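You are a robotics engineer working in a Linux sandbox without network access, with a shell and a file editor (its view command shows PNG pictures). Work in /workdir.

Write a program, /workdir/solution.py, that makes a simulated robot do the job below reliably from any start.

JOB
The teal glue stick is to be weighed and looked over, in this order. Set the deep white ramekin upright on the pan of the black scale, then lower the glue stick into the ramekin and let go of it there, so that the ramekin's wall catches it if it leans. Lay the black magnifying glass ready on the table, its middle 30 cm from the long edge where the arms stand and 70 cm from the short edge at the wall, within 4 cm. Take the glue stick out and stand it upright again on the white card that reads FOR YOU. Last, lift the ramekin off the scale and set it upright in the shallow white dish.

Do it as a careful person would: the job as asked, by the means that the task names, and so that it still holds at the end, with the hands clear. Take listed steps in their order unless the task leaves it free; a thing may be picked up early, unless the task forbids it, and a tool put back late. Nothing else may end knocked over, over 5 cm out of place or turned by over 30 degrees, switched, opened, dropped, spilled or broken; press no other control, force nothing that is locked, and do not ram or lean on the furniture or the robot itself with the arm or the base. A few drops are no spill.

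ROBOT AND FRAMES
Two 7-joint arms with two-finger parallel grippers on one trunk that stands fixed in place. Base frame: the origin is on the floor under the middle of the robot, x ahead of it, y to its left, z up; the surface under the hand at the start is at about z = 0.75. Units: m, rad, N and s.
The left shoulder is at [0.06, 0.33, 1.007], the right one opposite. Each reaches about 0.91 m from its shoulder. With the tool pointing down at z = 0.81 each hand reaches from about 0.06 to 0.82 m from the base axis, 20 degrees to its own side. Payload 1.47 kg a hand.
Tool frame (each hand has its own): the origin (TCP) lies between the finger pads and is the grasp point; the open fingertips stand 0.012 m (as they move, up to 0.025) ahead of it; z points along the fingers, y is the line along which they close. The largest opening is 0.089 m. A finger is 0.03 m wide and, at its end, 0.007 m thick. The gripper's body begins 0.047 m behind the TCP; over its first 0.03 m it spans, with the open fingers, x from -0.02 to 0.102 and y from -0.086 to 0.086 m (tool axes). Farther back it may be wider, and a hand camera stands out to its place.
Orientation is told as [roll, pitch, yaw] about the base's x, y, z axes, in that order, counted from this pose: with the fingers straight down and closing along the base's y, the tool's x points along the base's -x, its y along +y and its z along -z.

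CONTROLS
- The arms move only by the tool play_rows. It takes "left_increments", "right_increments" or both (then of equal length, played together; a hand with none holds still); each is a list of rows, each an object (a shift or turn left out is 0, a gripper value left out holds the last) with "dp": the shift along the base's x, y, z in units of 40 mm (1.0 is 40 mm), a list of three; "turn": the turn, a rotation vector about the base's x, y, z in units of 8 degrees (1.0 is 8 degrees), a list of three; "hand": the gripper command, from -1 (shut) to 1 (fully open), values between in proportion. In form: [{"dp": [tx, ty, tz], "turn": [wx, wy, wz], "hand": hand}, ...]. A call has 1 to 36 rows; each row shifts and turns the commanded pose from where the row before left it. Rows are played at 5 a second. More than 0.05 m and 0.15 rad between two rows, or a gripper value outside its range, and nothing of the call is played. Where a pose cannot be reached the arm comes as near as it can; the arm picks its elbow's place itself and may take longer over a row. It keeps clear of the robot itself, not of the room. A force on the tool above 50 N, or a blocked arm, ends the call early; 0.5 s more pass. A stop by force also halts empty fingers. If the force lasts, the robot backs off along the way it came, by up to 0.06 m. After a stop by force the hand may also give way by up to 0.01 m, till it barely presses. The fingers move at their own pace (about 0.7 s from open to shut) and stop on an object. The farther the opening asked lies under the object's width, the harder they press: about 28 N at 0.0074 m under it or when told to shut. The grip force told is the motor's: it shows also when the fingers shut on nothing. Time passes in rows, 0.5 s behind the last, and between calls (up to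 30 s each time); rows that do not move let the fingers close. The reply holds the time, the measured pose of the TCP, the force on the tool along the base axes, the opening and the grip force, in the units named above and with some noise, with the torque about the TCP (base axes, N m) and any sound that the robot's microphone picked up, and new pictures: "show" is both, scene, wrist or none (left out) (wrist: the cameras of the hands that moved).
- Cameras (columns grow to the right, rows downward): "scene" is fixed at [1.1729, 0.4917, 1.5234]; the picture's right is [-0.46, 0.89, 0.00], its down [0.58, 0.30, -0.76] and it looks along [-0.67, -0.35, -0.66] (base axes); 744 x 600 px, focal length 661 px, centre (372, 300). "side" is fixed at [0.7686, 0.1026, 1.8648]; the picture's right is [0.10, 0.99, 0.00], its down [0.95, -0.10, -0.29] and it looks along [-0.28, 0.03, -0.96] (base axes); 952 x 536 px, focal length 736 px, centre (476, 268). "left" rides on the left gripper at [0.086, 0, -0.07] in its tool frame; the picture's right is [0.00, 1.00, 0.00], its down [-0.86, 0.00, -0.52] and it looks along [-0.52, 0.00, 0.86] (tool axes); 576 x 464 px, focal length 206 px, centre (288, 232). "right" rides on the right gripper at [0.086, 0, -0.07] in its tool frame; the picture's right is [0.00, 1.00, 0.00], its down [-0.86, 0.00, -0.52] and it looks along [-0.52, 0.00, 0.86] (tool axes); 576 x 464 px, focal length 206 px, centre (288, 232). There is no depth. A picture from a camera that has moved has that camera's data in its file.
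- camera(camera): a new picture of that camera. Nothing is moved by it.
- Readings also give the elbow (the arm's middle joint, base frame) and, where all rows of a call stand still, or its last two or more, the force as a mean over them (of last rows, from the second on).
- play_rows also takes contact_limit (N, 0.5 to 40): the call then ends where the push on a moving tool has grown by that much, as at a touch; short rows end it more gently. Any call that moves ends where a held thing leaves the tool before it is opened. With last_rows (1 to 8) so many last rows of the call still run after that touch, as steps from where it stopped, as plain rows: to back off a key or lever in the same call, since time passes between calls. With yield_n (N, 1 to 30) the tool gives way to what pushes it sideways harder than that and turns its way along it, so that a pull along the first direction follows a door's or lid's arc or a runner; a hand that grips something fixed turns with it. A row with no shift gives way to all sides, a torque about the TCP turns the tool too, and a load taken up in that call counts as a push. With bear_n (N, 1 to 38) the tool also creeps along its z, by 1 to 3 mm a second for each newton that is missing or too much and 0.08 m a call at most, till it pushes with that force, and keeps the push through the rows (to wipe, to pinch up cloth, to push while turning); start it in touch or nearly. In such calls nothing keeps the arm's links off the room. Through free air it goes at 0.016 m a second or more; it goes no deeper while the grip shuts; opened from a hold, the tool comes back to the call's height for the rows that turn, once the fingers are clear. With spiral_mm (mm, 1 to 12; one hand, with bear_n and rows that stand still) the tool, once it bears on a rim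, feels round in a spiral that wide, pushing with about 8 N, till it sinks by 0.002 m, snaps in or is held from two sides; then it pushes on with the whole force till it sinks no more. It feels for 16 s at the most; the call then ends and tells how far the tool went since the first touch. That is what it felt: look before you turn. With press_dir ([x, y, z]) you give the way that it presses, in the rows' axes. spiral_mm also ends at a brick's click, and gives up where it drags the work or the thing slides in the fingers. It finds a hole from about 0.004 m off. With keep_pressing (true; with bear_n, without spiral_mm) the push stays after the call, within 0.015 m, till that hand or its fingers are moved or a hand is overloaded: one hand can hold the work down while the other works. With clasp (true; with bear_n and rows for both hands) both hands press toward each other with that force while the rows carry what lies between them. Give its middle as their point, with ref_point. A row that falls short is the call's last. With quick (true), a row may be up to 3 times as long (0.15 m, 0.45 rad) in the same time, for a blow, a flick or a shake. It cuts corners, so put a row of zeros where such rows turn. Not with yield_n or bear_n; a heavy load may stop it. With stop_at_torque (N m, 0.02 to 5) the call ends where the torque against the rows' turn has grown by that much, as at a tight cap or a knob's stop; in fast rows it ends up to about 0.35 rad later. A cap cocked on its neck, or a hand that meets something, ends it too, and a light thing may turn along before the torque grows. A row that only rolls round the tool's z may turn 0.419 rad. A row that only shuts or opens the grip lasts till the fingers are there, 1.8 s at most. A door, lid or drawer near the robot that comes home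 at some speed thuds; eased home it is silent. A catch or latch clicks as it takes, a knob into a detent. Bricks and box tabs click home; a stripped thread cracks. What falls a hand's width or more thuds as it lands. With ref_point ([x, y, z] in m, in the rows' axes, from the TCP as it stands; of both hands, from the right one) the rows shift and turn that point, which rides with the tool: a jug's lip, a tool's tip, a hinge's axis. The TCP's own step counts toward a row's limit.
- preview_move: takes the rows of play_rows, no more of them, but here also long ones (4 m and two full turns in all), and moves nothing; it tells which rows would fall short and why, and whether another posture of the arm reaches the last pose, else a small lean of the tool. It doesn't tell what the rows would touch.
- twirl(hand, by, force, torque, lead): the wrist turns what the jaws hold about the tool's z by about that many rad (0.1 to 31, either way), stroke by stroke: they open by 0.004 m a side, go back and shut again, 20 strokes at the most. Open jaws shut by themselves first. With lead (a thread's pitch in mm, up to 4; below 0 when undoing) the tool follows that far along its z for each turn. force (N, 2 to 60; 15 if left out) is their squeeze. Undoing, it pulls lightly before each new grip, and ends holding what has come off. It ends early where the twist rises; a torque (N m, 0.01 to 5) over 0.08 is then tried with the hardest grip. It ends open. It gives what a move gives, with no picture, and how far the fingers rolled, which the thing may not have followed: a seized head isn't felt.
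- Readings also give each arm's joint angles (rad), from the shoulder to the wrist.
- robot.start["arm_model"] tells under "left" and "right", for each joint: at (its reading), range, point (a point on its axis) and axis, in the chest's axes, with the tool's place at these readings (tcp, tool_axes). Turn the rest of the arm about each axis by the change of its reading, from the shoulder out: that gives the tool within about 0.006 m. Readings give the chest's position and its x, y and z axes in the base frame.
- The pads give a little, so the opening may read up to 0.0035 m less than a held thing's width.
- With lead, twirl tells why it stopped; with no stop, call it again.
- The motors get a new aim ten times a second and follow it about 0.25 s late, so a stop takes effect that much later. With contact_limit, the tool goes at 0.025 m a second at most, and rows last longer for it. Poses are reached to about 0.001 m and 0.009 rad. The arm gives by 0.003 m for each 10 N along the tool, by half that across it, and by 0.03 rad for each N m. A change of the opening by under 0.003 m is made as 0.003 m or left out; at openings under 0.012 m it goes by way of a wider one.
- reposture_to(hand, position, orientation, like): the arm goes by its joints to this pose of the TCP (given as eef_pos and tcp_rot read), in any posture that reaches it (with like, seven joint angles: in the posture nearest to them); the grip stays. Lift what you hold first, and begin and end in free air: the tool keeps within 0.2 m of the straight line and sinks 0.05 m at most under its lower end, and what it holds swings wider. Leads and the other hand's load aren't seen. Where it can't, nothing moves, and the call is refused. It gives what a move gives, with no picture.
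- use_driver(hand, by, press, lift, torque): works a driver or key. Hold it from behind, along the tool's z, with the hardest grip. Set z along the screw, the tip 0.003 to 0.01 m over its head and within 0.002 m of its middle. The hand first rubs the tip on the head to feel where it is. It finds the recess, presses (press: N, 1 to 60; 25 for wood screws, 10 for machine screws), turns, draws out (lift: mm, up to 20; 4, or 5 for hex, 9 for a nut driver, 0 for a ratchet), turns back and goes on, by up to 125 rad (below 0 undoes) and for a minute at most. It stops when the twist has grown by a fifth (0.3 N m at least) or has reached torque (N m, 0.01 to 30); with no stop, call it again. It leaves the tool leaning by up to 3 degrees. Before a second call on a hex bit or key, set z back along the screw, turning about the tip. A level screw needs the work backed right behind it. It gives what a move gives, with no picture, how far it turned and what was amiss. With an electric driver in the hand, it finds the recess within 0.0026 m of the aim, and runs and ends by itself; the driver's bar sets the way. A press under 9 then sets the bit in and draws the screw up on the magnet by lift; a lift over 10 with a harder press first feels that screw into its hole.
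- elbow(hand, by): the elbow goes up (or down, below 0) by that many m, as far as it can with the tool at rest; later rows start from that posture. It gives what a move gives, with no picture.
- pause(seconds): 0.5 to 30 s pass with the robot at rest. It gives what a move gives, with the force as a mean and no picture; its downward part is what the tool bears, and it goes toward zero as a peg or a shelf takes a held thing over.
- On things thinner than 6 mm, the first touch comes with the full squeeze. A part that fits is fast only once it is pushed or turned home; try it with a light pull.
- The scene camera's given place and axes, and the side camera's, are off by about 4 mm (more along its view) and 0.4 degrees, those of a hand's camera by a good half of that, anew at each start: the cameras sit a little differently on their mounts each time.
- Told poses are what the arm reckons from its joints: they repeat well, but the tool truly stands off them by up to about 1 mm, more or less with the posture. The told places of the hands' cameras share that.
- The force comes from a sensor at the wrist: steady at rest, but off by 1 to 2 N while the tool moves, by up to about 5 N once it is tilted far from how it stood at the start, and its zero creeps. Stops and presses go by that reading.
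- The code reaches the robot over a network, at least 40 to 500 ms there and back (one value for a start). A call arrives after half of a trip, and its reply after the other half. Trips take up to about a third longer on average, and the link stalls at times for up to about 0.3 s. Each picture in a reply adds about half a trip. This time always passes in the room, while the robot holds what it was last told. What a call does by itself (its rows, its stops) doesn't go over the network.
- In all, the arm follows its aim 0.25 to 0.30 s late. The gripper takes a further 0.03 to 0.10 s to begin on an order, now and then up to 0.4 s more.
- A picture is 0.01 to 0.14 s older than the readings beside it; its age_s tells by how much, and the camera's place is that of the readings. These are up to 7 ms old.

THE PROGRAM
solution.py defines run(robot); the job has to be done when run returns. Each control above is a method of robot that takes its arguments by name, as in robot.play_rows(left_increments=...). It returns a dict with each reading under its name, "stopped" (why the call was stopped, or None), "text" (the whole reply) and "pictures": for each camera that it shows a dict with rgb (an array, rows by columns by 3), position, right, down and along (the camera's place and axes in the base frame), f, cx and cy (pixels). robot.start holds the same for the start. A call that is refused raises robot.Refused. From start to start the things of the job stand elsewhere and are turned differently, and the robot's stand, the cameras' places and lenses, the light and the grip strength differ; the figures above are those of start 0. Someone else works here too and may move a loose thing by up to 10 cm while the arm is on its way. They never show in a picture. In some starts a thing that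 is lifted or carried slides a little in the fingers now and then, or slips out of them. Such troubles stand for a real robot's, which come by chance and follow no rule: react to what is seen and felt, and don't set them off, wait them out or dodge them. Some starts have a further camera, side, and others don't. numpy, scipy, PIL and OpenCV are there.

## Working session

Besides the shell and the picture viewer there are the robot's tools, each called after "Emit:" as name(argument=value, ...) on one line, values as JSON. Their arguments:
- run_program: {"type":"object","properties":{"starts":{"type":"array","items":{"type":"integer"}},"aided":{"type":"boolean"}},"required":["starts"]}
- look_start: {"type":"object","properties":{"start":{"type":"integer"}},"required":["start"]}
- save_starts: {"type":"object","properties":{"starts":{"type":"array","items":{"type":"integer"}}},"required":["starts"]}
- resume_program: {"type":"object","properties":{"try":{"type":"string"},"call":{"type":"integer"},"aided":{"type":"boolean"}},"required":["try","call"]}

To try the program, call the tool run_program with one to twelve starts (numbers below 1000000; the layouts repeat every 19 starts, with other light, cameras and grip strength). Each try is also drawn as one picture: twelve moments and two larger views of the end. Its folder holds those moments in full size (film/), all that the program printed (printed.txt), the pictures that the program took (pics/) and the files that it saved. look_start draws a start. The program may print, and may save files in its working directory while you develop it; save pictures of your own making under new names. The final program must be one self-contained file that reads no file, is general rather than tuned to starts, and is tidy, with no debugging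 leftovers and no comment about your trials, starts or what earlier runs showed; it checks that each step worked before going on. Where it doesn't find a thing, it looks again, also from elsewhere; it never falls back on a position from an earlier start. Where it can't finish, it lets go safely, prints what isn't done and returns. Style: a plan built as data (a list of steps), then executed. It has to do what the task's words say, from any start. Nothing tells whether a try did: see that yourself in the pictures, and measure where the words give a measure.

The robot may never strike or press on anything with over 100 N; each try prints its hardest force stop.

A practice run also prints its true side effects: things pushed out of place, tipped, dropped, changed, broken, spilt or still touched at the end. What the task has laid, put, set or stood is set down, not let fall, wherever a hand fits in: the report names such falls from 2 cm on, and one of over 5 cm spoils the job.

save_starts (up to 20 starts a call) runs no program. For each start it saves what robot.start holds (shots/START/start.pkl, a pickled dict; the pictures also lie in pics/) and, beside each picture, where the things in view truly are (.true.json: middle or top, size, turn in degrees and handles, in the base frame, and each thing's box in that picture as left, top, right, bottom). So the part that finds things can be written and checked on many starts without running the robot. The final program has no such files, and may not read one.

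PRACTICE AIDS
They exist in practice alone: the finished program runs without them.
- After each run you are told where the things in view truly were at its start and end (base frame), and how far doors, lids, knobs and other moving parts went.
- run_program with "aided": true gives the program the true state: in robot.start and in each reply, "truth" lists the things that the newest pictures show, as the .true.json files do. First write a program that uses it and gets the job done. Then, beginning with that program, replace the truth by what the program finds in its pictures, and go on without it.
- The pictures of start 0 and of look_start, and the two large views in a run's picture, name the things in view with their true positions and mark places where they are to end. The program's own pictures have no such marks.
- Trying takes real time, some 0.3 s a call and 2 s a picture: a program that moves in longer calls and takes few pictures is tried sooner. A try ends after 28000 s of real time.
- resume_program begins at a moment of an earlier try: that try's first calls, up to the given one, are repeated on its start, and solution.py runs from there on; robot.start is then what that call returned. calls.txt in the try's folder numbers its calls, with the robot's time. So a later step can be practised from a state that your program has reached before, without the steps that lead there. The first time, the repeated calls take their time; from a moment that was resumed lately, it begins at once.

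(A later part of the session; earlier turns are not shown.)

Emit:
run_program(starts=[1,2,3,4,6,7], aided=true)

```text
start 1: the program ran to its end; ended at 321 s after 228 calls; force stops 0; side effects: none; picture: runs/010_start1/film.png
truly, at the start (base frame, m): bead bowl middle [0.612, 0.203, 0.773], turned -119.0 degrees; bead scale pan top [0.578, 0.04, 0.768], turned -90.0 degrees; glue stick middle [0.691, 0.317, 0.798], turned -73.0 degrees; magnifying glass middle [0.584, 0.468, 0.759], turned -117.0 degrees; craft table top [0.92, 0.04, 0.75], turned 90.0 degrees; gift card middle [0.567, -0.348, 0.751], turned 165.0 degrees; dish top [0.58, -0.161, 0.758], turned -68.0 degrees; bead scale tare button middle [0.474, -0.015, 0.769], slid to -0.0 (shut 0.0, open 0.002); bead scale middle [0.56, 0.04, 0.759], turned -90.0 degrees; bead dish middle [0.58, -0.161, 0.762], turned -68.0 degrees; rubber stamp middle [0.68, -0.19, 0.786], turned -90.0 degrees; ink pad middle [0.74, -0.09, 0.757], turned 90.0 degrees; green travel loom middle [0.678, -0.298, 0.765], turned 178.0 degrees; ink pad lid middle [0.814, -0.09, 0.754], turned to 180.0 degrees (shut 0.0, open 180.0)
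truly, at the end (base frame, m): bead bowl middle [0.581, -0.161, 0.789], turned -156.0 degrees; bead scale pan top [0.578, 0.04, 0.768], turned -90.0 degrees; glue stick middle [0.567, -0.35, 0.801], turned -69.0 degrees; magnifying glass middle [0.701, 0.188, 0.759], turned -29.0 degrees; craft table top [0.92, 0.04, 0.75], turned 90.0 degrees; gift card middle [0.567, -0.348, 0.751], turned 165.0 degrees; dish top [0.581, -0.161, 0.758], turned -68.0 degrees; bead dish middle [0.581, -0.161, 0.762], turned -68.0 degrees; green travel loom middle [0.678, -0.298, 0.765], turned 178.0 degrees
truly, parts that move: bead scale tare button slides from 0 (shut) to 2 (open) mm: -0 at the start, -0 to -0 on the way, -0 at the end; ink pad lid turns from 0 (shut) to 180 (open) degrees: 180 at the start, 180 to 180 on the way, 180 at the end; start key of the curing box slides from 0 (shut) to 2 (open) mm: -0 at the start, -0 to -0 on the way, -0 at the end; press lever turns from 0 (shut) to 62 (open) degrees: -0 at the start, -0 to -0 on the way, -0 at the end; curing drawer slides from 0 (shut) to 115 (open) mm: 0 at the start, 0 to 0 on the way, 0 at the end; press ram slides from 0 (shut) to 22 (open) mm: 0 at the start, 0 to 0 on the way, 0 at the end; sliding die slides from 0 (shut) to 100 (open) mm: 0 at the start, 0 to 0 on the way, 0 at the end; bead box lid turns from 0 (shut) to 186 (open) degrees: 186 at the start, 186 to 186 on the way, 186 at the end
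[72] The ramekin slipped out of the fingers.
[135] The glue stick slipped out of the fingers.
[320] The job is done.

start 2: the program ran to its end; ended at 363 s after 273 calls; force stops 0; side effects: none; picture: runs/010_start2/film.png
truly, at the start (base frame, m): bead bowl middle [0.774, 0.208, 0.773], turned 36.0 degrees; bead scale pan top [0.578, -0.01, 0.768], turned -90.0 degrees; glue stick middle [0.444, 0.231, 0.798], turned 36.0 degrees; magnifying glass middle [0.592, 0.405, 0.759], turned -93.0 degrees; craft table top [0.92, -0.01, 0.75], turned 90.0 degrees; gift card middle [0.455, -0.401, 0.751], turned 158.0 degrees; dish top [0.524, -0.254, 0.758], turned 46.0 degrees; bead scale tare button middle [0.474, -0.065, 0.769], slid to -0.0 (shut 0.0, open 0.002); bead dish middle [0.524, -0.254, 0.762], turned 46.0 degrees; bead scale middle [0.56, -0.01, 0.759], turned -90.0 degrees
truly, at the end (base frame, m): bead bowl middle [0.525, -0.252, 0.789], turned -12.0 degrees; bead scale pan top [0.578, -0.01, 0.768], turned -90.0 degrees; glue stick middle [0.455, -0.401, 0.801], turned -29.0 degrees; magnifying glass middle [0.702, 0.139, 0.759], turned -29.0 degrees; craft table top [0.92, -0.01, 0.75], turned 90.0 degrees; gift card middle [0.455, -0.401, 0.751], turned 158.0 degrees; dish top [0.524, -0.252, 0.758], turned 44.0 degrees; bead dish middle [0.524, -0.252, 0.762], turned 44.0 degrees; green travel loom middle [0.678, -0.348, 0.765], turned 178.0 degrees
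truly, parts that move: bead scale tare button slides from 0 (shut) to 2 (open) mm: -0 at the start, -0 to -0 on the way, -0 at the end; start key of the curing box slides from 0 (shut) to 2 (open) mm: -0 at the start, -0 to -0 on the way, -0 at the end; curing drawer slides from 0 (shut) to 115 (open) mm: 0 at the start, 0 to 0 on the way, 0 at the end; press lever turns from 0 (shut) to 62 (open) degrees: -0 at the start, -0 to -0 on the way, -0 at the end; press ram slides from 0 (shut) to 22 (open) mm: 0 at the start, 0 to 0 on the way, 0 at the end; bead box lid turns from 0 (shut) to 186 (open) degrees: 186 at the start, 186 to 186 on the way, 186 at the end; sliding die slides from 0 (shut) to 100 (open) mm: 0 at the start, 0 to 0 on the way, 0 at the end; ink pad lid turns from 0 (shut) to 180 (open) degrees: 180 at the start, 180 to 180 on the way, 180 at the end
[111] The glue stick slipped out of the fingers.
[138] The glue stick slipped out of the fingers.
[299] The ramekin did not come down on its spot.
[362] The job is done.

start 3: the program ran to its end; ended at 303 s after 223 calls; force stops 0; side effects: none; picture: runs/010_start3/film.png
truly, at the start (base frame, m): bead bowl middle [0.66, 0.225, 0.773], turned 29.0 degrees; bead scale pan top [0.578, 0.04, 0.768], turned -90.0 degrees; glue stick middle [0.45, 0.2, 0.798], turned -95.0 degrees; magnifying glass middle [0.487, 0.416, 0.759], turned 108.0 degrees; craft table top [0.92, 0.04, 0.75], turned 90.0 degrees; gift card middle [0.56, -0.298, 0.751], turned -108.0 degrees; dish top [0.553, -0.153, 0.758], turned 160.0 degrees; bead scale tare button middle [0.474, -0.015, 0.769], slid to -0.0 (shut 0.0, open 0.002); bead dish middle [0.553, -0.153, 0.762], turned 160.0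 degrees; bead scale middle [0.56, 0.04, 0.759], turned -90.0 degrees; rubber stamp middle [0.68, -0.19, 0.786], turned -90.0 degrees; ink pad middle [0.74, -0.09, 0.757], turned 90.0 degrees; green travel loom middle [0.678, -0.298, 0.765], turned 178.0 degrees
truly, at the end (base frame, m): bead bowl middle [0.552, -0.151, 0.789], turned 30.0 degrees; bead scale pan top [0.578, 0.04, 0.768], turned -90.0 degrees; glue stick middle [0.56, -0.297, 0.801], turned -131.0 degrees; magnifying glass middle [0.709, 0.185, 0.759], turned -29.0 degrees; craft table top [0.92, 0.04, 0.75], turned 90.0 degrees; gift card middle [0.56, -0.298, 0.751], turned -108.0 degrees; dish top [0.553, -0.152, 0.758], turned 160.0 degrees; bead dish middle [0.553, -0.152, 0.762], turned 160.0 degrees; green travel loom middle [0.678, -0.298, 0.765], turned 178.0 degrees
truly, parts that move: bead scale tare button slides from 0 (shut) to 2 (open) mm: -0 at the start, -0 to -0 on the way, -0 at the end; start key of the curing box slides from 0 (shut) to 2 (open) mm: -0 at the start, -0 to -0 on the way, -0 at the end; press lever turns from 0 (shut) to 62 (open) degrees: -0 at the start, -0 to -0 on the way, -0 at the end; curing drawer slides from 0 (shut) to 115 (open) mm: 0 at the start, 0 to 0 on the way, 0 at the end; press ram slides from 0 (shut) to 22 (open) mm: 0 at the start, 0 to 0 on the way, 0 at the end; sliding die slides from 0 (shut) to 100 (open) mm: 0 at the start, 0 to 0 on the way, 0 at the end; bead box lid turns from 0 (shut) to 186 (open) degrees: 186 at the start, 186 to 186 on the way, 186 at the end; ink pad lid turns from 0 (shut) to 180 (open) degrees: 180 at the start, 180 to 180 on the way, 180 at the end
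[53] The ramekin is not where it was last seen.
[120] The glue stick slipped out of the fingers.
[190] The table corner or the magnifying glass has shifted.
[302] The job is done.

start 4: the program ran to its end; ended at 2020 s after 955 calls; force stops 0; side effects: timer was pushed out of place; pot was pushed out of place; picture: runs/010_start4/film.png
truly, at the start (base frame, m): bead bowl middle [0.705, 0.23, 0.773], turned 19.0 degrees; bead scale pan top [0.578, -0.06, 0.768], turned -90.0 degrees; glue stick middle [0.69, 0.092, 0.798], turned 12.0 degrees; magnifying glass middle [0.46, 0.189, 0.759], turned 110.0 degrees; craft table top [0.92, -0.06, 0.75], turned 90.0 degrees; gift card middle [0.5, -0.367, 0.751], turned 163.0 degrees; dish top [0.593, -0.227, 0.758], turned 178.0 degrees; bead scale tare button middle [0.474, -0.115, 0.769], slid to -0.0 (shut 0.0, open 0.002); bead scale middle [0.56, -0.06, 0.759], turned -90.0 degrees; gel curing box plug middle [0.7, 0.79, 0.9], turned 0.0 degrees; bead dish middle [0.593, -0.227, 0.762], turned 178.0 degrees
truly, at the end (base frame, m): bead bowl middle [0.591, -0.234, 0.79], turned -22.0 degrees; bead scale pan top [0.578, -0.06, 0.768], turned -90.0 degrees; glue stick middle [0.5, -0.366, 0.801], turned 9.0 degrees; craft table top [0.92, -0.06, 0.75], turned 90.0 degrees; gift card middle [0.5, -0.367, 0.751], turned 163.0 degrees; dish top [0.592, -0.228, 0.758], turned 179.0 degrees; bead dish middle [0.592, -0.228, 0.762], turned 179.0 degrees; bead scale tare button middle [0.474, -0.115, 0.769], slid to -0.0 (shut 0.0, open 0.002); green travel loom middle [0.678, -0.398, 0.765], turned 178.0 degrees; rubber stamp middle [0.68, -0.29, 0.786], turned -90.0 degrees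; start key of the curing box middle [0.755, 0.525, 0.849], slid to -0.0 (shut 0.0, open 0.002)
truly, parts that move: bead scale tare button slides from 0 (shut) to 2 (open) mm: -0 at the start, -0 to -0 on the way, -0 at the end; start key of the curing box slides from 0 (shut) to 2 (open) mm: -0 at the start, -0 to -0 on the way, -0 at the end; curing drawer slides from 0 (shut) to 115 (open) mm: 0 at the start, 0 to 0 on the way, 0 at the end; press lever turns from 0 (shut) to 62 (open) degrees: -0 at the start, -0 to -0 on the way, -0 at the end; press ram slides from 0 (shut) to 22 (open) mm: 0 at the start, 0 to 0 on the way, 0 at the end; sliding die slides from 0 (shut) to 100 (open) mm: 0 at the start, 0 to 0 on the way, 0 at the end; bead box lid turns from 0 (shut) to 186 (open) degrees: 186 at the start, 186 to 186 on the way, 186 at the end; ink pad lid turns from 0 (shut) to 180 (open) degrees: 180 at the start, 180 to 180 on the way, 180 at the end
[51] The ramekin is not where it was last seen.
[159] The magnifying glass slipped out of the fingers.
[225] The glue stick slipped out of the fingers.
[279] The ramekin did not come down on its spot.
[404] The magnifying glass had to be looked for from elsewhere.
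[511] The magnifying glass had to be looked for from elsewhere.
[619] The magnifying glass had to be looked for from elsewhere.
[723] The magnifying glass had to be looked for from elsewhere.
[828] The magnifying glass had to be looked for from elsewhere.
[935] The magnifying glass had to be looked for from elsewhere.
[1042] The magnifying glass had to be looked for from elsewhere.
[1151] The magnifying glass had to be looked for from elsewhere.
[1261] The magnifying glass had to be looked for from elsewhere.
[1368] The magnifying glass had to be looked for from elsewhere.
[1476] The magnifying glass had to be looked for from elsewhere.
[1583] The magnifying glass had to be looked for from elsewhere.
[1690] The magnifying glass had to be looked for from elsewhere.
[1799] The magnifying glass had to be looked for from elsewhere.
[1910] The magnifying glass had to be looked for from elsewhere.
[2020] The magnifying glass had to be looked for from elsewhere.
[2020] Stopping (too many attempts). Not done: lay the magnifying glass ready; stand the glue stick on the card; set the ramekin in the dish

start 6: the program ran to its end; ended at 257 s after 164 calls; force stops 0; side effects: glue was dropped, not set down; picture: runs/010_start6/film.png
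truly, at the start (base frame, m): bead bowl middle [0.729, 0.148, 0.773], turned 42.0 degrees; bead scale pan top [0.578, -0.06, 0.768], turned -90.0 degrees; glue stick middle [0.622, 0.114, 0.798], turned 67.0 degrees; magnifying glass middle [0.493, 0.296, 0.759], turned -57.0 degrees; craft table top [0.92, -0.06, 0.75], turned 90.0 degrees; gift card middle [0.492, -0.392, 0.751], turned 95.0 degrees; dish top [0.573, -0.252, 0.758], turned 2.0 degrees; bead scale tare button middle [0.474, -0.115, 0.769], slid to -0.0 (shut 0.0, open 0.002); bead dish middle [0.573, -0.252, 0.762], turned 2.0 degrees; bead scale middle [0.56, -0.06, 0.759], turned -90.0 degrees; rubber stamp middle [0.68, -0.29, 0.786], turned -90.0 degrees; gel curing box plug middle [0.7, 0.79, 0.9], turned 0.0 degrees; ink pad middle [0.74, -0.19, 0.757], turned 90.0 degrees; green travel loom middle [0.678, -0.398, 0.765], turned 178.0 degrees
truly, at the end (base frame, m): bead bowl middle [0.578, -0.059, 0.791], turned 25.0 degrees; bead scale pan top [0.578, -0.06, 0.768], turned -90.0 degrees; glue stick middle [0.54, -0.19, 0.763], turned -48.0 degrees; magnifying glass middle [0.702, 0.088, 0.759], turned -30.0 degrees; craft table top [0.92, -0.06, 0.75], turned 90.0 degrees; gift card middle [0.492, -0.392, 0.751], turned 95.0 degrees; dish top [0.574, -0.253, 0.758], turned 3.0 degrees; bead dish middle [0.574, -0.253, 0.762], turned 3.0 degrees; bead scale tare button middle [0.474, -0.115, 0.769], slid to -0.0 (shut 0.0, open 0.002); green travel loom middle [0.678, -0.398, 0.765], turned 178.0 degrees; rubber stamp middle [0.68, -0.29, 0.786], turned -90.0 degrees; start key of the curing box middle [0.755, 0.525, 0.849], slid to -0.0 (shut 0.0, open 0.002)
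truly, parts that move: bead scale tare button slides from 0 (shut) to 2 (open) mm: -0 at the start, -0 to -0 on the way, -0 at the end; start key of the curing box slides from 0 (shut) to 2 (open) mm: -0 at the start, -0 to -0 on the way, -0 at the end; curing drawer slides from 0 (shut) to 115 (open) mm: 0 at the start, 0 to 0 on the way, 0 at the end; press lever turns from 0 (shut) to 62 (open) degrees: -0 at the start, -0 to -0 on the way, -0 at the end; bead box lid turns from 0 (shut) to 186 (open) degrees: 186 at the start, 186 to 186 on the way, 186 at the end; sliding die slides from 0 (shut) to 100 (open) mm: 0 at the start, 0 to 0 on the way, 0 at the end; press ram slides from 0 (shut) to 22 (open) mm: 0 at the start, 0 to 0 on the way, 0 at the end; ink pad lid turns from 0 (shut) to 180 (open) degrees: 180 at the start, 180 to 180 on the way, 180 at the end
[194] The glue stick slipped out of the fingers.
[220] The fingers did not close on the glue stick as they should.
[225] The glue stick is not where it was last seen.
[244] The fingers did not close on the glue stick as they should.
[248] The glue stick is not where it was last seen.
[248] Stopping (there is no safe way to move the glue stick). Not done: stand the glue stick on the card; set the ramekin in the dish

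start 7: the program ran to its end; ended at 342 s after 259 calls; force stops 0; side effects: none; picture: runs/010_start7/film.png
truly, at the start (base frame, m): bead bowl middle [0.445, 0.251, 0.773], turned 12.0 degrees; bead scale pan top [0.578, -0.01, 0.768], turned -90.0 degrees; glue stick middle [0.702, -0.036, 0.798], turned 90.0 degrees; magnifying glass middle [0.546, 0.479, 0.759], turned -32.0 degrees; craft table top [0.92, -0.01, 0.75], turned 90.0 degrees; gift card middle [0.454, -0.343, 0.751], turned -23.0 degrees; dish top [0.59, -0.19, 0.758], turned 90.0 degrees; bead scale tare button middle [0.474, -0.065, 0.769], slid to -0.0 (shut 0.0, open 0.002); bead scale middle [0.56, -0.01, 0.759], turned -90.0 degrees; bead dish middle [0.59, -0.19, 0.762], turned 90.0 degrees
truly, at the end (base frame, m): bead bowl middle [0.591, -0.191, 0.789], turned -43.0 degrees; bead scale pan top [0.578, -0.008, 0.768], turned -90.0 degrees; glue stick middle [0.455, -0.342, 0.801], turned 74.0 degrees; magnifying glass middle [0.701, 0.141, 0.759], turned -31.0 degrees; craft table top [0.92, -0.01, 0.75], turned 90.0 degrees; gift card middle [0.454, -0.343, 0.751], turned -23.0 degrees; dish top [0.591, -0.19, 0.758], turned 91.0 degrees; bead dish middle [0.591, -0.19, 0.762], turned 91.0 degrees; green travel loom middle [0.678, -0.348, 0.765], turned 178.0 degrees
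truly, parts that move: bead scale tare button slides from 0 (shut) to 2 (open) mm: -0 at the start, -0 to -0 on the way, -0 at the end; start key of the curing box slides from 0 (shut) to 2 (open) mm: -0 at the start, -0 to -0 on the way, -0 at the end; curing drawer slides from 0 (shut) to 115 (open) mm: 0 at the start, 0 to 0 on the way, 0 at the end; press lever turns from 0 (shut) to 62 (open) degrees: -0 at the start, -0 to -0 on the way, -0 at the end; press ram slides from 0 (shut) to 22 (open) mm: 0 at the start, 0 to 0 on the way, 0 at the end; ink pad lid turns from 0 (shut) to 180 (open) degrees: 180 at the start, 180 to 180 on the way, 180 at the end; bead box lid turns from 0 (shut) to 186 (open) degrees: 186 at the start, 186 to 186 on the way, 186 at the end; sliding die slides from 0 (shut) to 100 (open) mm: 0 at the start, 0 to 0 on the way, 0 at the end
[232] The ramekin slipped out of the fingers.
[240] The ramekin is not where it was last seen.
[263] The ramekin had to be looked for from elsewhere.
[290] The ramekin had to be looked for from elsewhere.
[299] The ramekin is not where it was last seen.
[341] The job is done.
```

```bash
cd /workdir; ls; ls runs | tail -30; wc -l dev/prog.py; cat dev/prog.py | sed -n 1,330p
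```

```text
dev
pics
runs
shots
solution.py
start0
002_start13
004_start11
005_start0
006_start1
006_start2
006_start3
006_start4
007_start10
007_start21
007_start23
007_start5
007_start6
007_start8
008_start0
009_start0
009_start11
009_start5
010_start1
010_start2
010_start3
010_start4
010_start6
010_start7
995 dev/prog.py
"""Weigh the glue stick in the ramekin, lay the magnifying glass ready, and put stick and ramekin away.

PLAN lists the steps. Each one moves a thing to a spot on another; the things are found by fitting
their outlines to the pictures. Poses are 4 x 4 matrices in the base frame. A thing's origin is the
middle of its underside. A hand's origin is its TCP, with x towards its camera and z towards its wrist.
"""
import copy
from contextlib import suppress
from dataclasses import dataclass, replace

import cv2
import numpy as np
from numpy.linalg import inv, norm
from scipy.spatial.transform import Rotation


# ---------------------------------------------------------------- the plan

@dataclass(frozen=True)
class Step:
    text: str
    thing: str
    target: str
    spot: tuple  # where the thing's origin belongs, in the target's frame
    within: float  # how far from there it may end
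    lean: float = 0.15  # and how far it may lean
    lying: bool = False  # on its side, with its top towards the robot


PLAN = [
    Step("set the ramekin on the pan of the scale", "ramekin", "scale", (0.018, 0, 0.018), 0.02),
    Step("lower the glue stick into the ramekin", "glue stick", "ramekin", (0, 0, 0.008), 0.035, lean=1.3),
    Step("lay the magnifying glass ready", "magnifying glass", "table corner", (0.30, -0.70, 0), 0.02),
    Step("stand the glue stick on the card", "glue stick", "card", (0, 0, 0.002), 0.02),
    Step("set the ramekin in the dish", "ramekin", "dish", (0, 0, 0.016), 0.01),
]

TABLE_Z = 0.75
ATTEMPTS = 16  # for one step
HOVER = 0.08  # height over a grasp from which the hand closes in
CLEARANCE = 0.035  # under whatever travels
UNFIT = 50.0  # cost from which a move is ruled out

HANDS = ("left", "right")
SHOULDERS = {"left": np.array([0.06, 0.33, 1.007]), "right": np.array([0.06, -0.33, 1.007])}


class Mishap(Exception):
    """Something went otherwise than meant; the step is taken up again from what is seen."""


class Impasse(Exception):
    """The job cannot be carried on."""


# ---------------------------------------------------------------- geometry

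X, Y, UP = np.eye(3)


def wrap(angle):
    return (angle + np.pi) % (2 * np.pi) - np.pi


def ramp(value, low, high):
    return np.clip((value - low) / (high - low), 0, 1)


def heading(angle):
    return np.multiply.outer(np.cos(angle), X) + np.multiply.outer(np.sin(angle), Y)


def angles(count):
    return np.arange(count) * 2 * np.pi / count


def pose(position=(0, 0, 0), turn=(0, 0, 0)):
    """Poses from positions and rotation vectors."""
    position, turn = np.broadcast_arrays(position, turn)
    poses = np.tile(np.eye(4), position.shape[:-1] + (1, 1))
    poses[..., :3, :3] = Rotation.from_rotvec(np.array(turn, float).reshape(-1, 3)).as_matrix().reshape(turn.shape + (3,))
    poses[..., :3, 3] = position
    return poses


def turned(axis, angle):
    return pose(turn=np.multiply.outer(angle, axis))


def raised(poses, height):
    return pose(np.multiply.outer(height, UP)) @ poses


def combine(*factors):
    """All products of one pose from each factor."""
    poses = np.eye(4)[None]
    for factor in factors:
        poses = (poses[:, None] @ factor).reshape(-1, 4, 4)
    return poses


def place(poses):
    return poses[..., :3, 3]


def lean(poses):
    return np.arccos(np.clip(poses[..., 2, 2], -1, 1))


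def yaw(poses):
    return np.arctan2(poses[..., 1, 0] - poses[..., 0, 1], poses[..., 0, 0] + poses[..., 1, 1])


def apply(poses, points):
    return points @ np.swapaxes(poses[..., :3, :3], -1, -2) + place(poses)[..., None, :]


def turn_between(first, second):
    return Rotation.from_matrix(second[..., :3, :3] @ inv(first)[..., :3, :3]).as_rotvec()


def gap(first, second):
    """How far apart two poses are, counting the turn by a lever of a few centimetres."""
    return norm(place(first) - place(second)) + 0.04 * norm(turn_between(first, second))


def lattice(xs, ys, zs):
    return np.stack(np.meshgrid(xs, ys, zs), -1).reshape(-1, 3).astype(float)


def block(*spans):
    """Points throughout a box."""
    return lattice(*[np.linspace(low, high, 2 + int((high - low) / 0.025)) for low, high in spans])


def drum(radius, low, high, count=16):
    """Points on both rims of an upright cylinder."""
    return np.vstack([radius * heading(angles(count)) + z * UP for z in (low, high)])


# ---------------------------------------------------------------- the robot's own shape

RESTS = {"left": pose((0.36, 0.45, 1.05), 2.2 * UP), "right": pose((0.36, -0.42, 1.05), -2.15 * UP)}
LOOKOUTS = [("left", pose((0.50, 0.55, 1.02))), ("left", pose((0.52, 0.20, 1.02), -2.2 * UP)),
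            ("right", pose((0.52, -0.20, 1.02), 2.2 * UP)), ("right", pose((0.52, -0.50, 1.02))),
            ("left", pose((0.60, 0.10, 1.00))), ("right", pose((0.60, -0.10, 1.00)))]
CAMERA_MOUNT = block((0.025, 0.105), (-0.025, 0.025), (0.047, 0.13))
WRIST = drum(0.062, 0.092, 0.3) - 0.01 * X
JOINT = 0.1 * np.vstack([drum(1, 0, 0, 8), drum(0.7, -0.7, 0.7, 6), UP, -UP])


def finger_length(opening):
    """How far the fingertips stand ahead of the TCP; the fingers swing on parallel links."""
    return np.sqrt(0.055 ** 2 - (opening / 2 - 0.009) ** 2) - 0.030


def gripper_parts(opening):
    half, tip = opening / 2, -finger_length(opening)
    pad = block((-0.0155, 0.0155), (half, half + 0.008), (tip, tip + 0.04))
    link = np.vstack([block((-0.017, 0.017), (half + 0.002, half + 0.022), (tip + 0.033, tip + 0.06)),
                      block((-0.02, 0.02), (0.02, half + 0.042), (tip + 0.06, 0.092))])
    return [block((-0.04, 0.028), (-0.06, 0.06), (0.047, 0.092)), pad, link, pad * (1, -1, 1), link * (1, -1, 1)]


def hand_points(*openings):
    """Points all over a hand, set lower by the room that they need: little at the fingertips, more behind."""
    points = np.vstack([CAMERA_MOUNT, WRIST, *[part for opening in openings for part in gripper_parts(opening)]])
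    points = np.unique(points, axis=0)
    return points - np.outer(0.003 + 0.008 * ramp(points[:, 2], 0, 0.04), UP)


def azimuth(hand, position):
    away = position - SHOULDERS[hand]
    return np.arctan2(away[..., 1], away[..., 0])


def posture(hand, tools):
    """Hand poses as six numbers that can be blended: the place, the wrist's roll and the lean."""
    roll = wrap(yaw(tools) - azimuth(hand, place(tools)))
    swing = turn_between(np.eye(4), turned(UP, -yaw(tools)) @ tools)
    return np.concatenate([place(tools), roll[..., None], swing[..., :2]], -1)


def tool_at(hand, postures):
    places = postures[..., :3]
    return pose(places) @ turned(UP, postures[..., 3] + azimuth(hand, places)) @ pose(turn=postures[..., 4:] @ (X, Y))


def strain(hand, tools):
    """Cost of hand poses for the arm: stretching, rolling the wrist towards its stop, and leaning."""
    axis = tools[..., :3, 2]
    wrist = place(tools) + 0.247 * axis - SHOULDERS[hand]
    stretch = np.hypot((wrist * axis).sum(-1), norm(np.cross(wrist, axis), axis=-1) - 0.076)
    roll = abs(posture(hand, tools)[..., 3])
    return (3 * stretch + 2 * ramp(stretch, 0.6, 0.64) + 2 * ramp(roll, 1.8, 2.6) + 2 * lean(tools) + 4 * lean(tools) ** 2
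            + UNFIT * ((stretch > 0.64) | (roll > 2.7) | (lean(tools) > 1.0)))


# ---------------------------------------------------------------- pictures

WOOD, NO_WOOD, WHITE, PALE, BLACK, GREY, TEAL = range(7)  # PALE is white that may stand before white


def disc(radius):
    return cv2.getStructuringElement(cv2.MORPH_ELLIPSE, (2 * round(radius) + 1,) * 2)


def sample(image, pixels, how=cv2.INTER_LINEAR):
    return cv2.remap(image, pixels.astype(np.float32), None, how)


class View:
    """A picture sorted into kinds of colour, with its camera and the pixels that nothing known hides."""

    def __init__(self, camera, picture, shift=0.0):
        self.doubt = 0.007 if camera in HANDS else 0.013  # of a bearing, in radians
        self.eye = np.asarray(picture["position"], float) + shift
        self.focal = picture["f"]
        lens = np.array([[self.focal, 0, picture["cx"] - 0.5], [0, self.focal, picture["cy"] - 0.5], [0, 0, 1]])
        self.matrix = lens @ np.array([picture["right"], picture["down"], picture["along"]], float)
        red, green, blue = cv2.split(cv2.GaussianBlur(picture["rgb"].astype(np.float32), (0, 0), 0.7))
        warm = (red - blue) / (red + blue + 12)
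        table = warm >= min(0.45, np.percentile(warm, 95))
        level = np.median(red[table]) + 1
        light = (red + green + blue) / 3 / level
        teal = ramp((green - red) / (green + red + 12), 0.06, 0.16)
        grey = ramp(warm, 0.38, 0.2) * (1 - teal)
        wood = ramp(warm, 0.33, 0.45) * ramp((green - blue) / (green + blue + 12), 0.12, 0.22)
        white = grey * ramp(light, 0.3, 0.5)
        black = np.maximum(grey * ramp(light, 0.95, 0.6), ramp(red / level, 0.6, 0.4) * ramp(warm, 0.6, 0.45) * (1 - teal))
        self.kinds = np.stack([wood, 1 - wood, white, white, black, grey, teal])
        self.colour = cv2.merge([light, (red - blue) / level, 1.5 * (green - red) / level])
        self.bare = (wood > 0.5) & (warm > 0.75 * np.median(warm[table]))
        self.clear = np.ones(red.shape, np.uint8)

    def project(self, points):
        ray = (points - self.eye) @ self.matrix.T
        return ray[..., :2] / np.maximum(ray[..., 2:], 1e-3)

    def cover(self, parts):
        """The pixels that these convex parts take up."""
        mask = np.zeros_like(self.clear)
        for part in parts:
            ahead = part[(part - self.eye) @ self.matrix[2] > 0.004]
            if len(ahead) > 2:
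                cv2.fillConvexPoly(mask, cv2.convexHull(np.round(self.project(ahead)).astype(np.int32)), 1)
        return cv2.dilate(mask, disc(1))

    def behind(self, parts):
        view = copy.copy(self)
        view.clear = self.clear & (1 - self.cover(parts))
        return view


# ---------------------------------------------------------------- the things

def edges(kind, near, outward, far=None, far_outward=None, facing=None, inset=0.004):
    """Outline points, one to a row. Where `facing` looks away from the camera, `far` is the outline."""
    columns = [near, outward, near if far is None else far, outward if far_outward is None else far_outward,
               outward if facing is None else facing]
    rows = np.hstack([*np.broadcast_arrays(*columns), np.tile([inset, kind], (len(near), 1))])
    return rows.astype(np.float32)


def cone_edges(kind, foot, rim, count, centre=0.0, side=1, inset=0.004):
    """Outline of a round wall from (radius, height) at its foot to that at its rim; side -1 is its inside."""
    out, slope = heading(angles(count)), (rim[0] - foot[0]) / (rim[1] - foot[1])
    near, far = (radius * out + (centre, 0, z) for radius, z in (foot, rim))
    return edges(kind, near, side * out, far, facing=side * (out - slope * UP), inset=inset)


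def slab_edges(kind, length, width, low, high, corner):
    rows = []
    for angle, (reach, span) in zip(angles(4), 2 * [(length, width), (width, length)]):
        line = heading(angle) * reach / 2 + np.outer(np.linspace(-1, 1, 10), heading(angle + np.pi / 2)) * (span / 2 - corner)
        rows.append(edges(kind, line + low * UP, heading(angle), line + high * UP))
    return np.vstack(rows)


def ramekin_edges():
    out = heading(angles(12))
    return np.vstack([cone_edges(WHITE, (0.0427, 0.001), (0.045, 0.0457), 48, inset=0.003),
                      edges(WHITE, 0.0406 * out + 0.0457 * UP, -out, inset=0.002)])


def glue_stick_edges():
    """The outline as seen from the side of +x."""
    arc, top = heading(np.linspace(-0.9, 0.9, 7)), 0.0965 * UP
    rows = [edges(PALE, 0.0119 * arc, arc - UP, -0.0119 * arc, -arc - UP, UP, inset=0.003),
            edges(TEAL, top - 0.0111 * arc, UP - arc, top + 0.0111 * arc, UP + arc, UP),
            edges(TEAL, 0.0597 * UP + 0.0119 * arc, -UP, inset=0.006)]
    for side in (1, -1):
        rows += [edges(PALE, lattice(0, side * 0.0125, np.linspace(0.005, 0.053, 8)), side * Y, inset=0.003),
                 edges(TEAL, lattice(0, side * 0.0119, np.linspace(0.064, 0.09, 7)), side * Y)]
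    return np.vstack(rows)


def magnifier_edges():
    """The lens lies towards +x."""
    xs = np.linspace(-0.082, 0.004, 10)
    half = np.interp(xs, (-0.095, -0.08, -0.06, -0.015), (0.006, 0.0132, 0.0132, 0.0085))
    return np.vstack([cone_edges(BLACK, (0.0418, 0.006), (0.0418, 0.0115), 20, 0.053, inset=0.0025),
                      cone_edges(BLACK, (0.0361, 0.009), (0.0361, 0.0115), 12, 0.053, side=-1, inset=0.0025),
                      edges(BLACK, lattice(-0.0945, (-0.003, 0, 0.003), 0.009), -X),
                      *[edges(BLACK, np.outer(xs, X) + np.outer(half, side) + 0.009 * UP, side) for side in (Y, -Y)]])


def corner_edges():
    """The long edge runs from the corner along -y, the short one at the wall along +x."""
    long, short = lattice(0, np.linspace(-0.03, -0.45, 24), 0), lattice(np.linspace(0.03, 0.25, 24), 0, 0)
    return np.vstack([edges(WOOD, long, -X, inset=0.01), edges(WOOD, short, Y, inset=0.01)])


def finger_edges(opening):
    half, tip = opening / 2, 0.001 - finger_length(opening)
    finger = np.vstack([edges(BLACK, lattice(-0.0134, half, tip + np.linspace(0.003, 0.035, 8)), -Y),
                        edges(BLACK, lattice(np.linspace(-0.012, 0.01, 6), half, tip), -Y),
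                        edges(BLACK, lattice(0.0156, half + 0.0068, tip + np.linspace(0.003, 0.015, 6)), Y),
                        edges(BLACK, lattice(0.0156, half + np.linspace(0.002, 0.005, 5), tip), X - UP)])
    return np.vstack([finger, finger * np.float32(5 * [1, -1, 1] + [1, 1])])


def bowl_parts(radius, wall, floor, height):
    segment = lattice((radius - wall, radius), (-0.2 * radius, 0.2 * radius), (0, height))
    return [drum(radius - wall, 0, floor), *apply(turned(UP, angles(16)), segment)]


@dataclass(frozen=True)
class Shape:
    outline: np.ndarray
```

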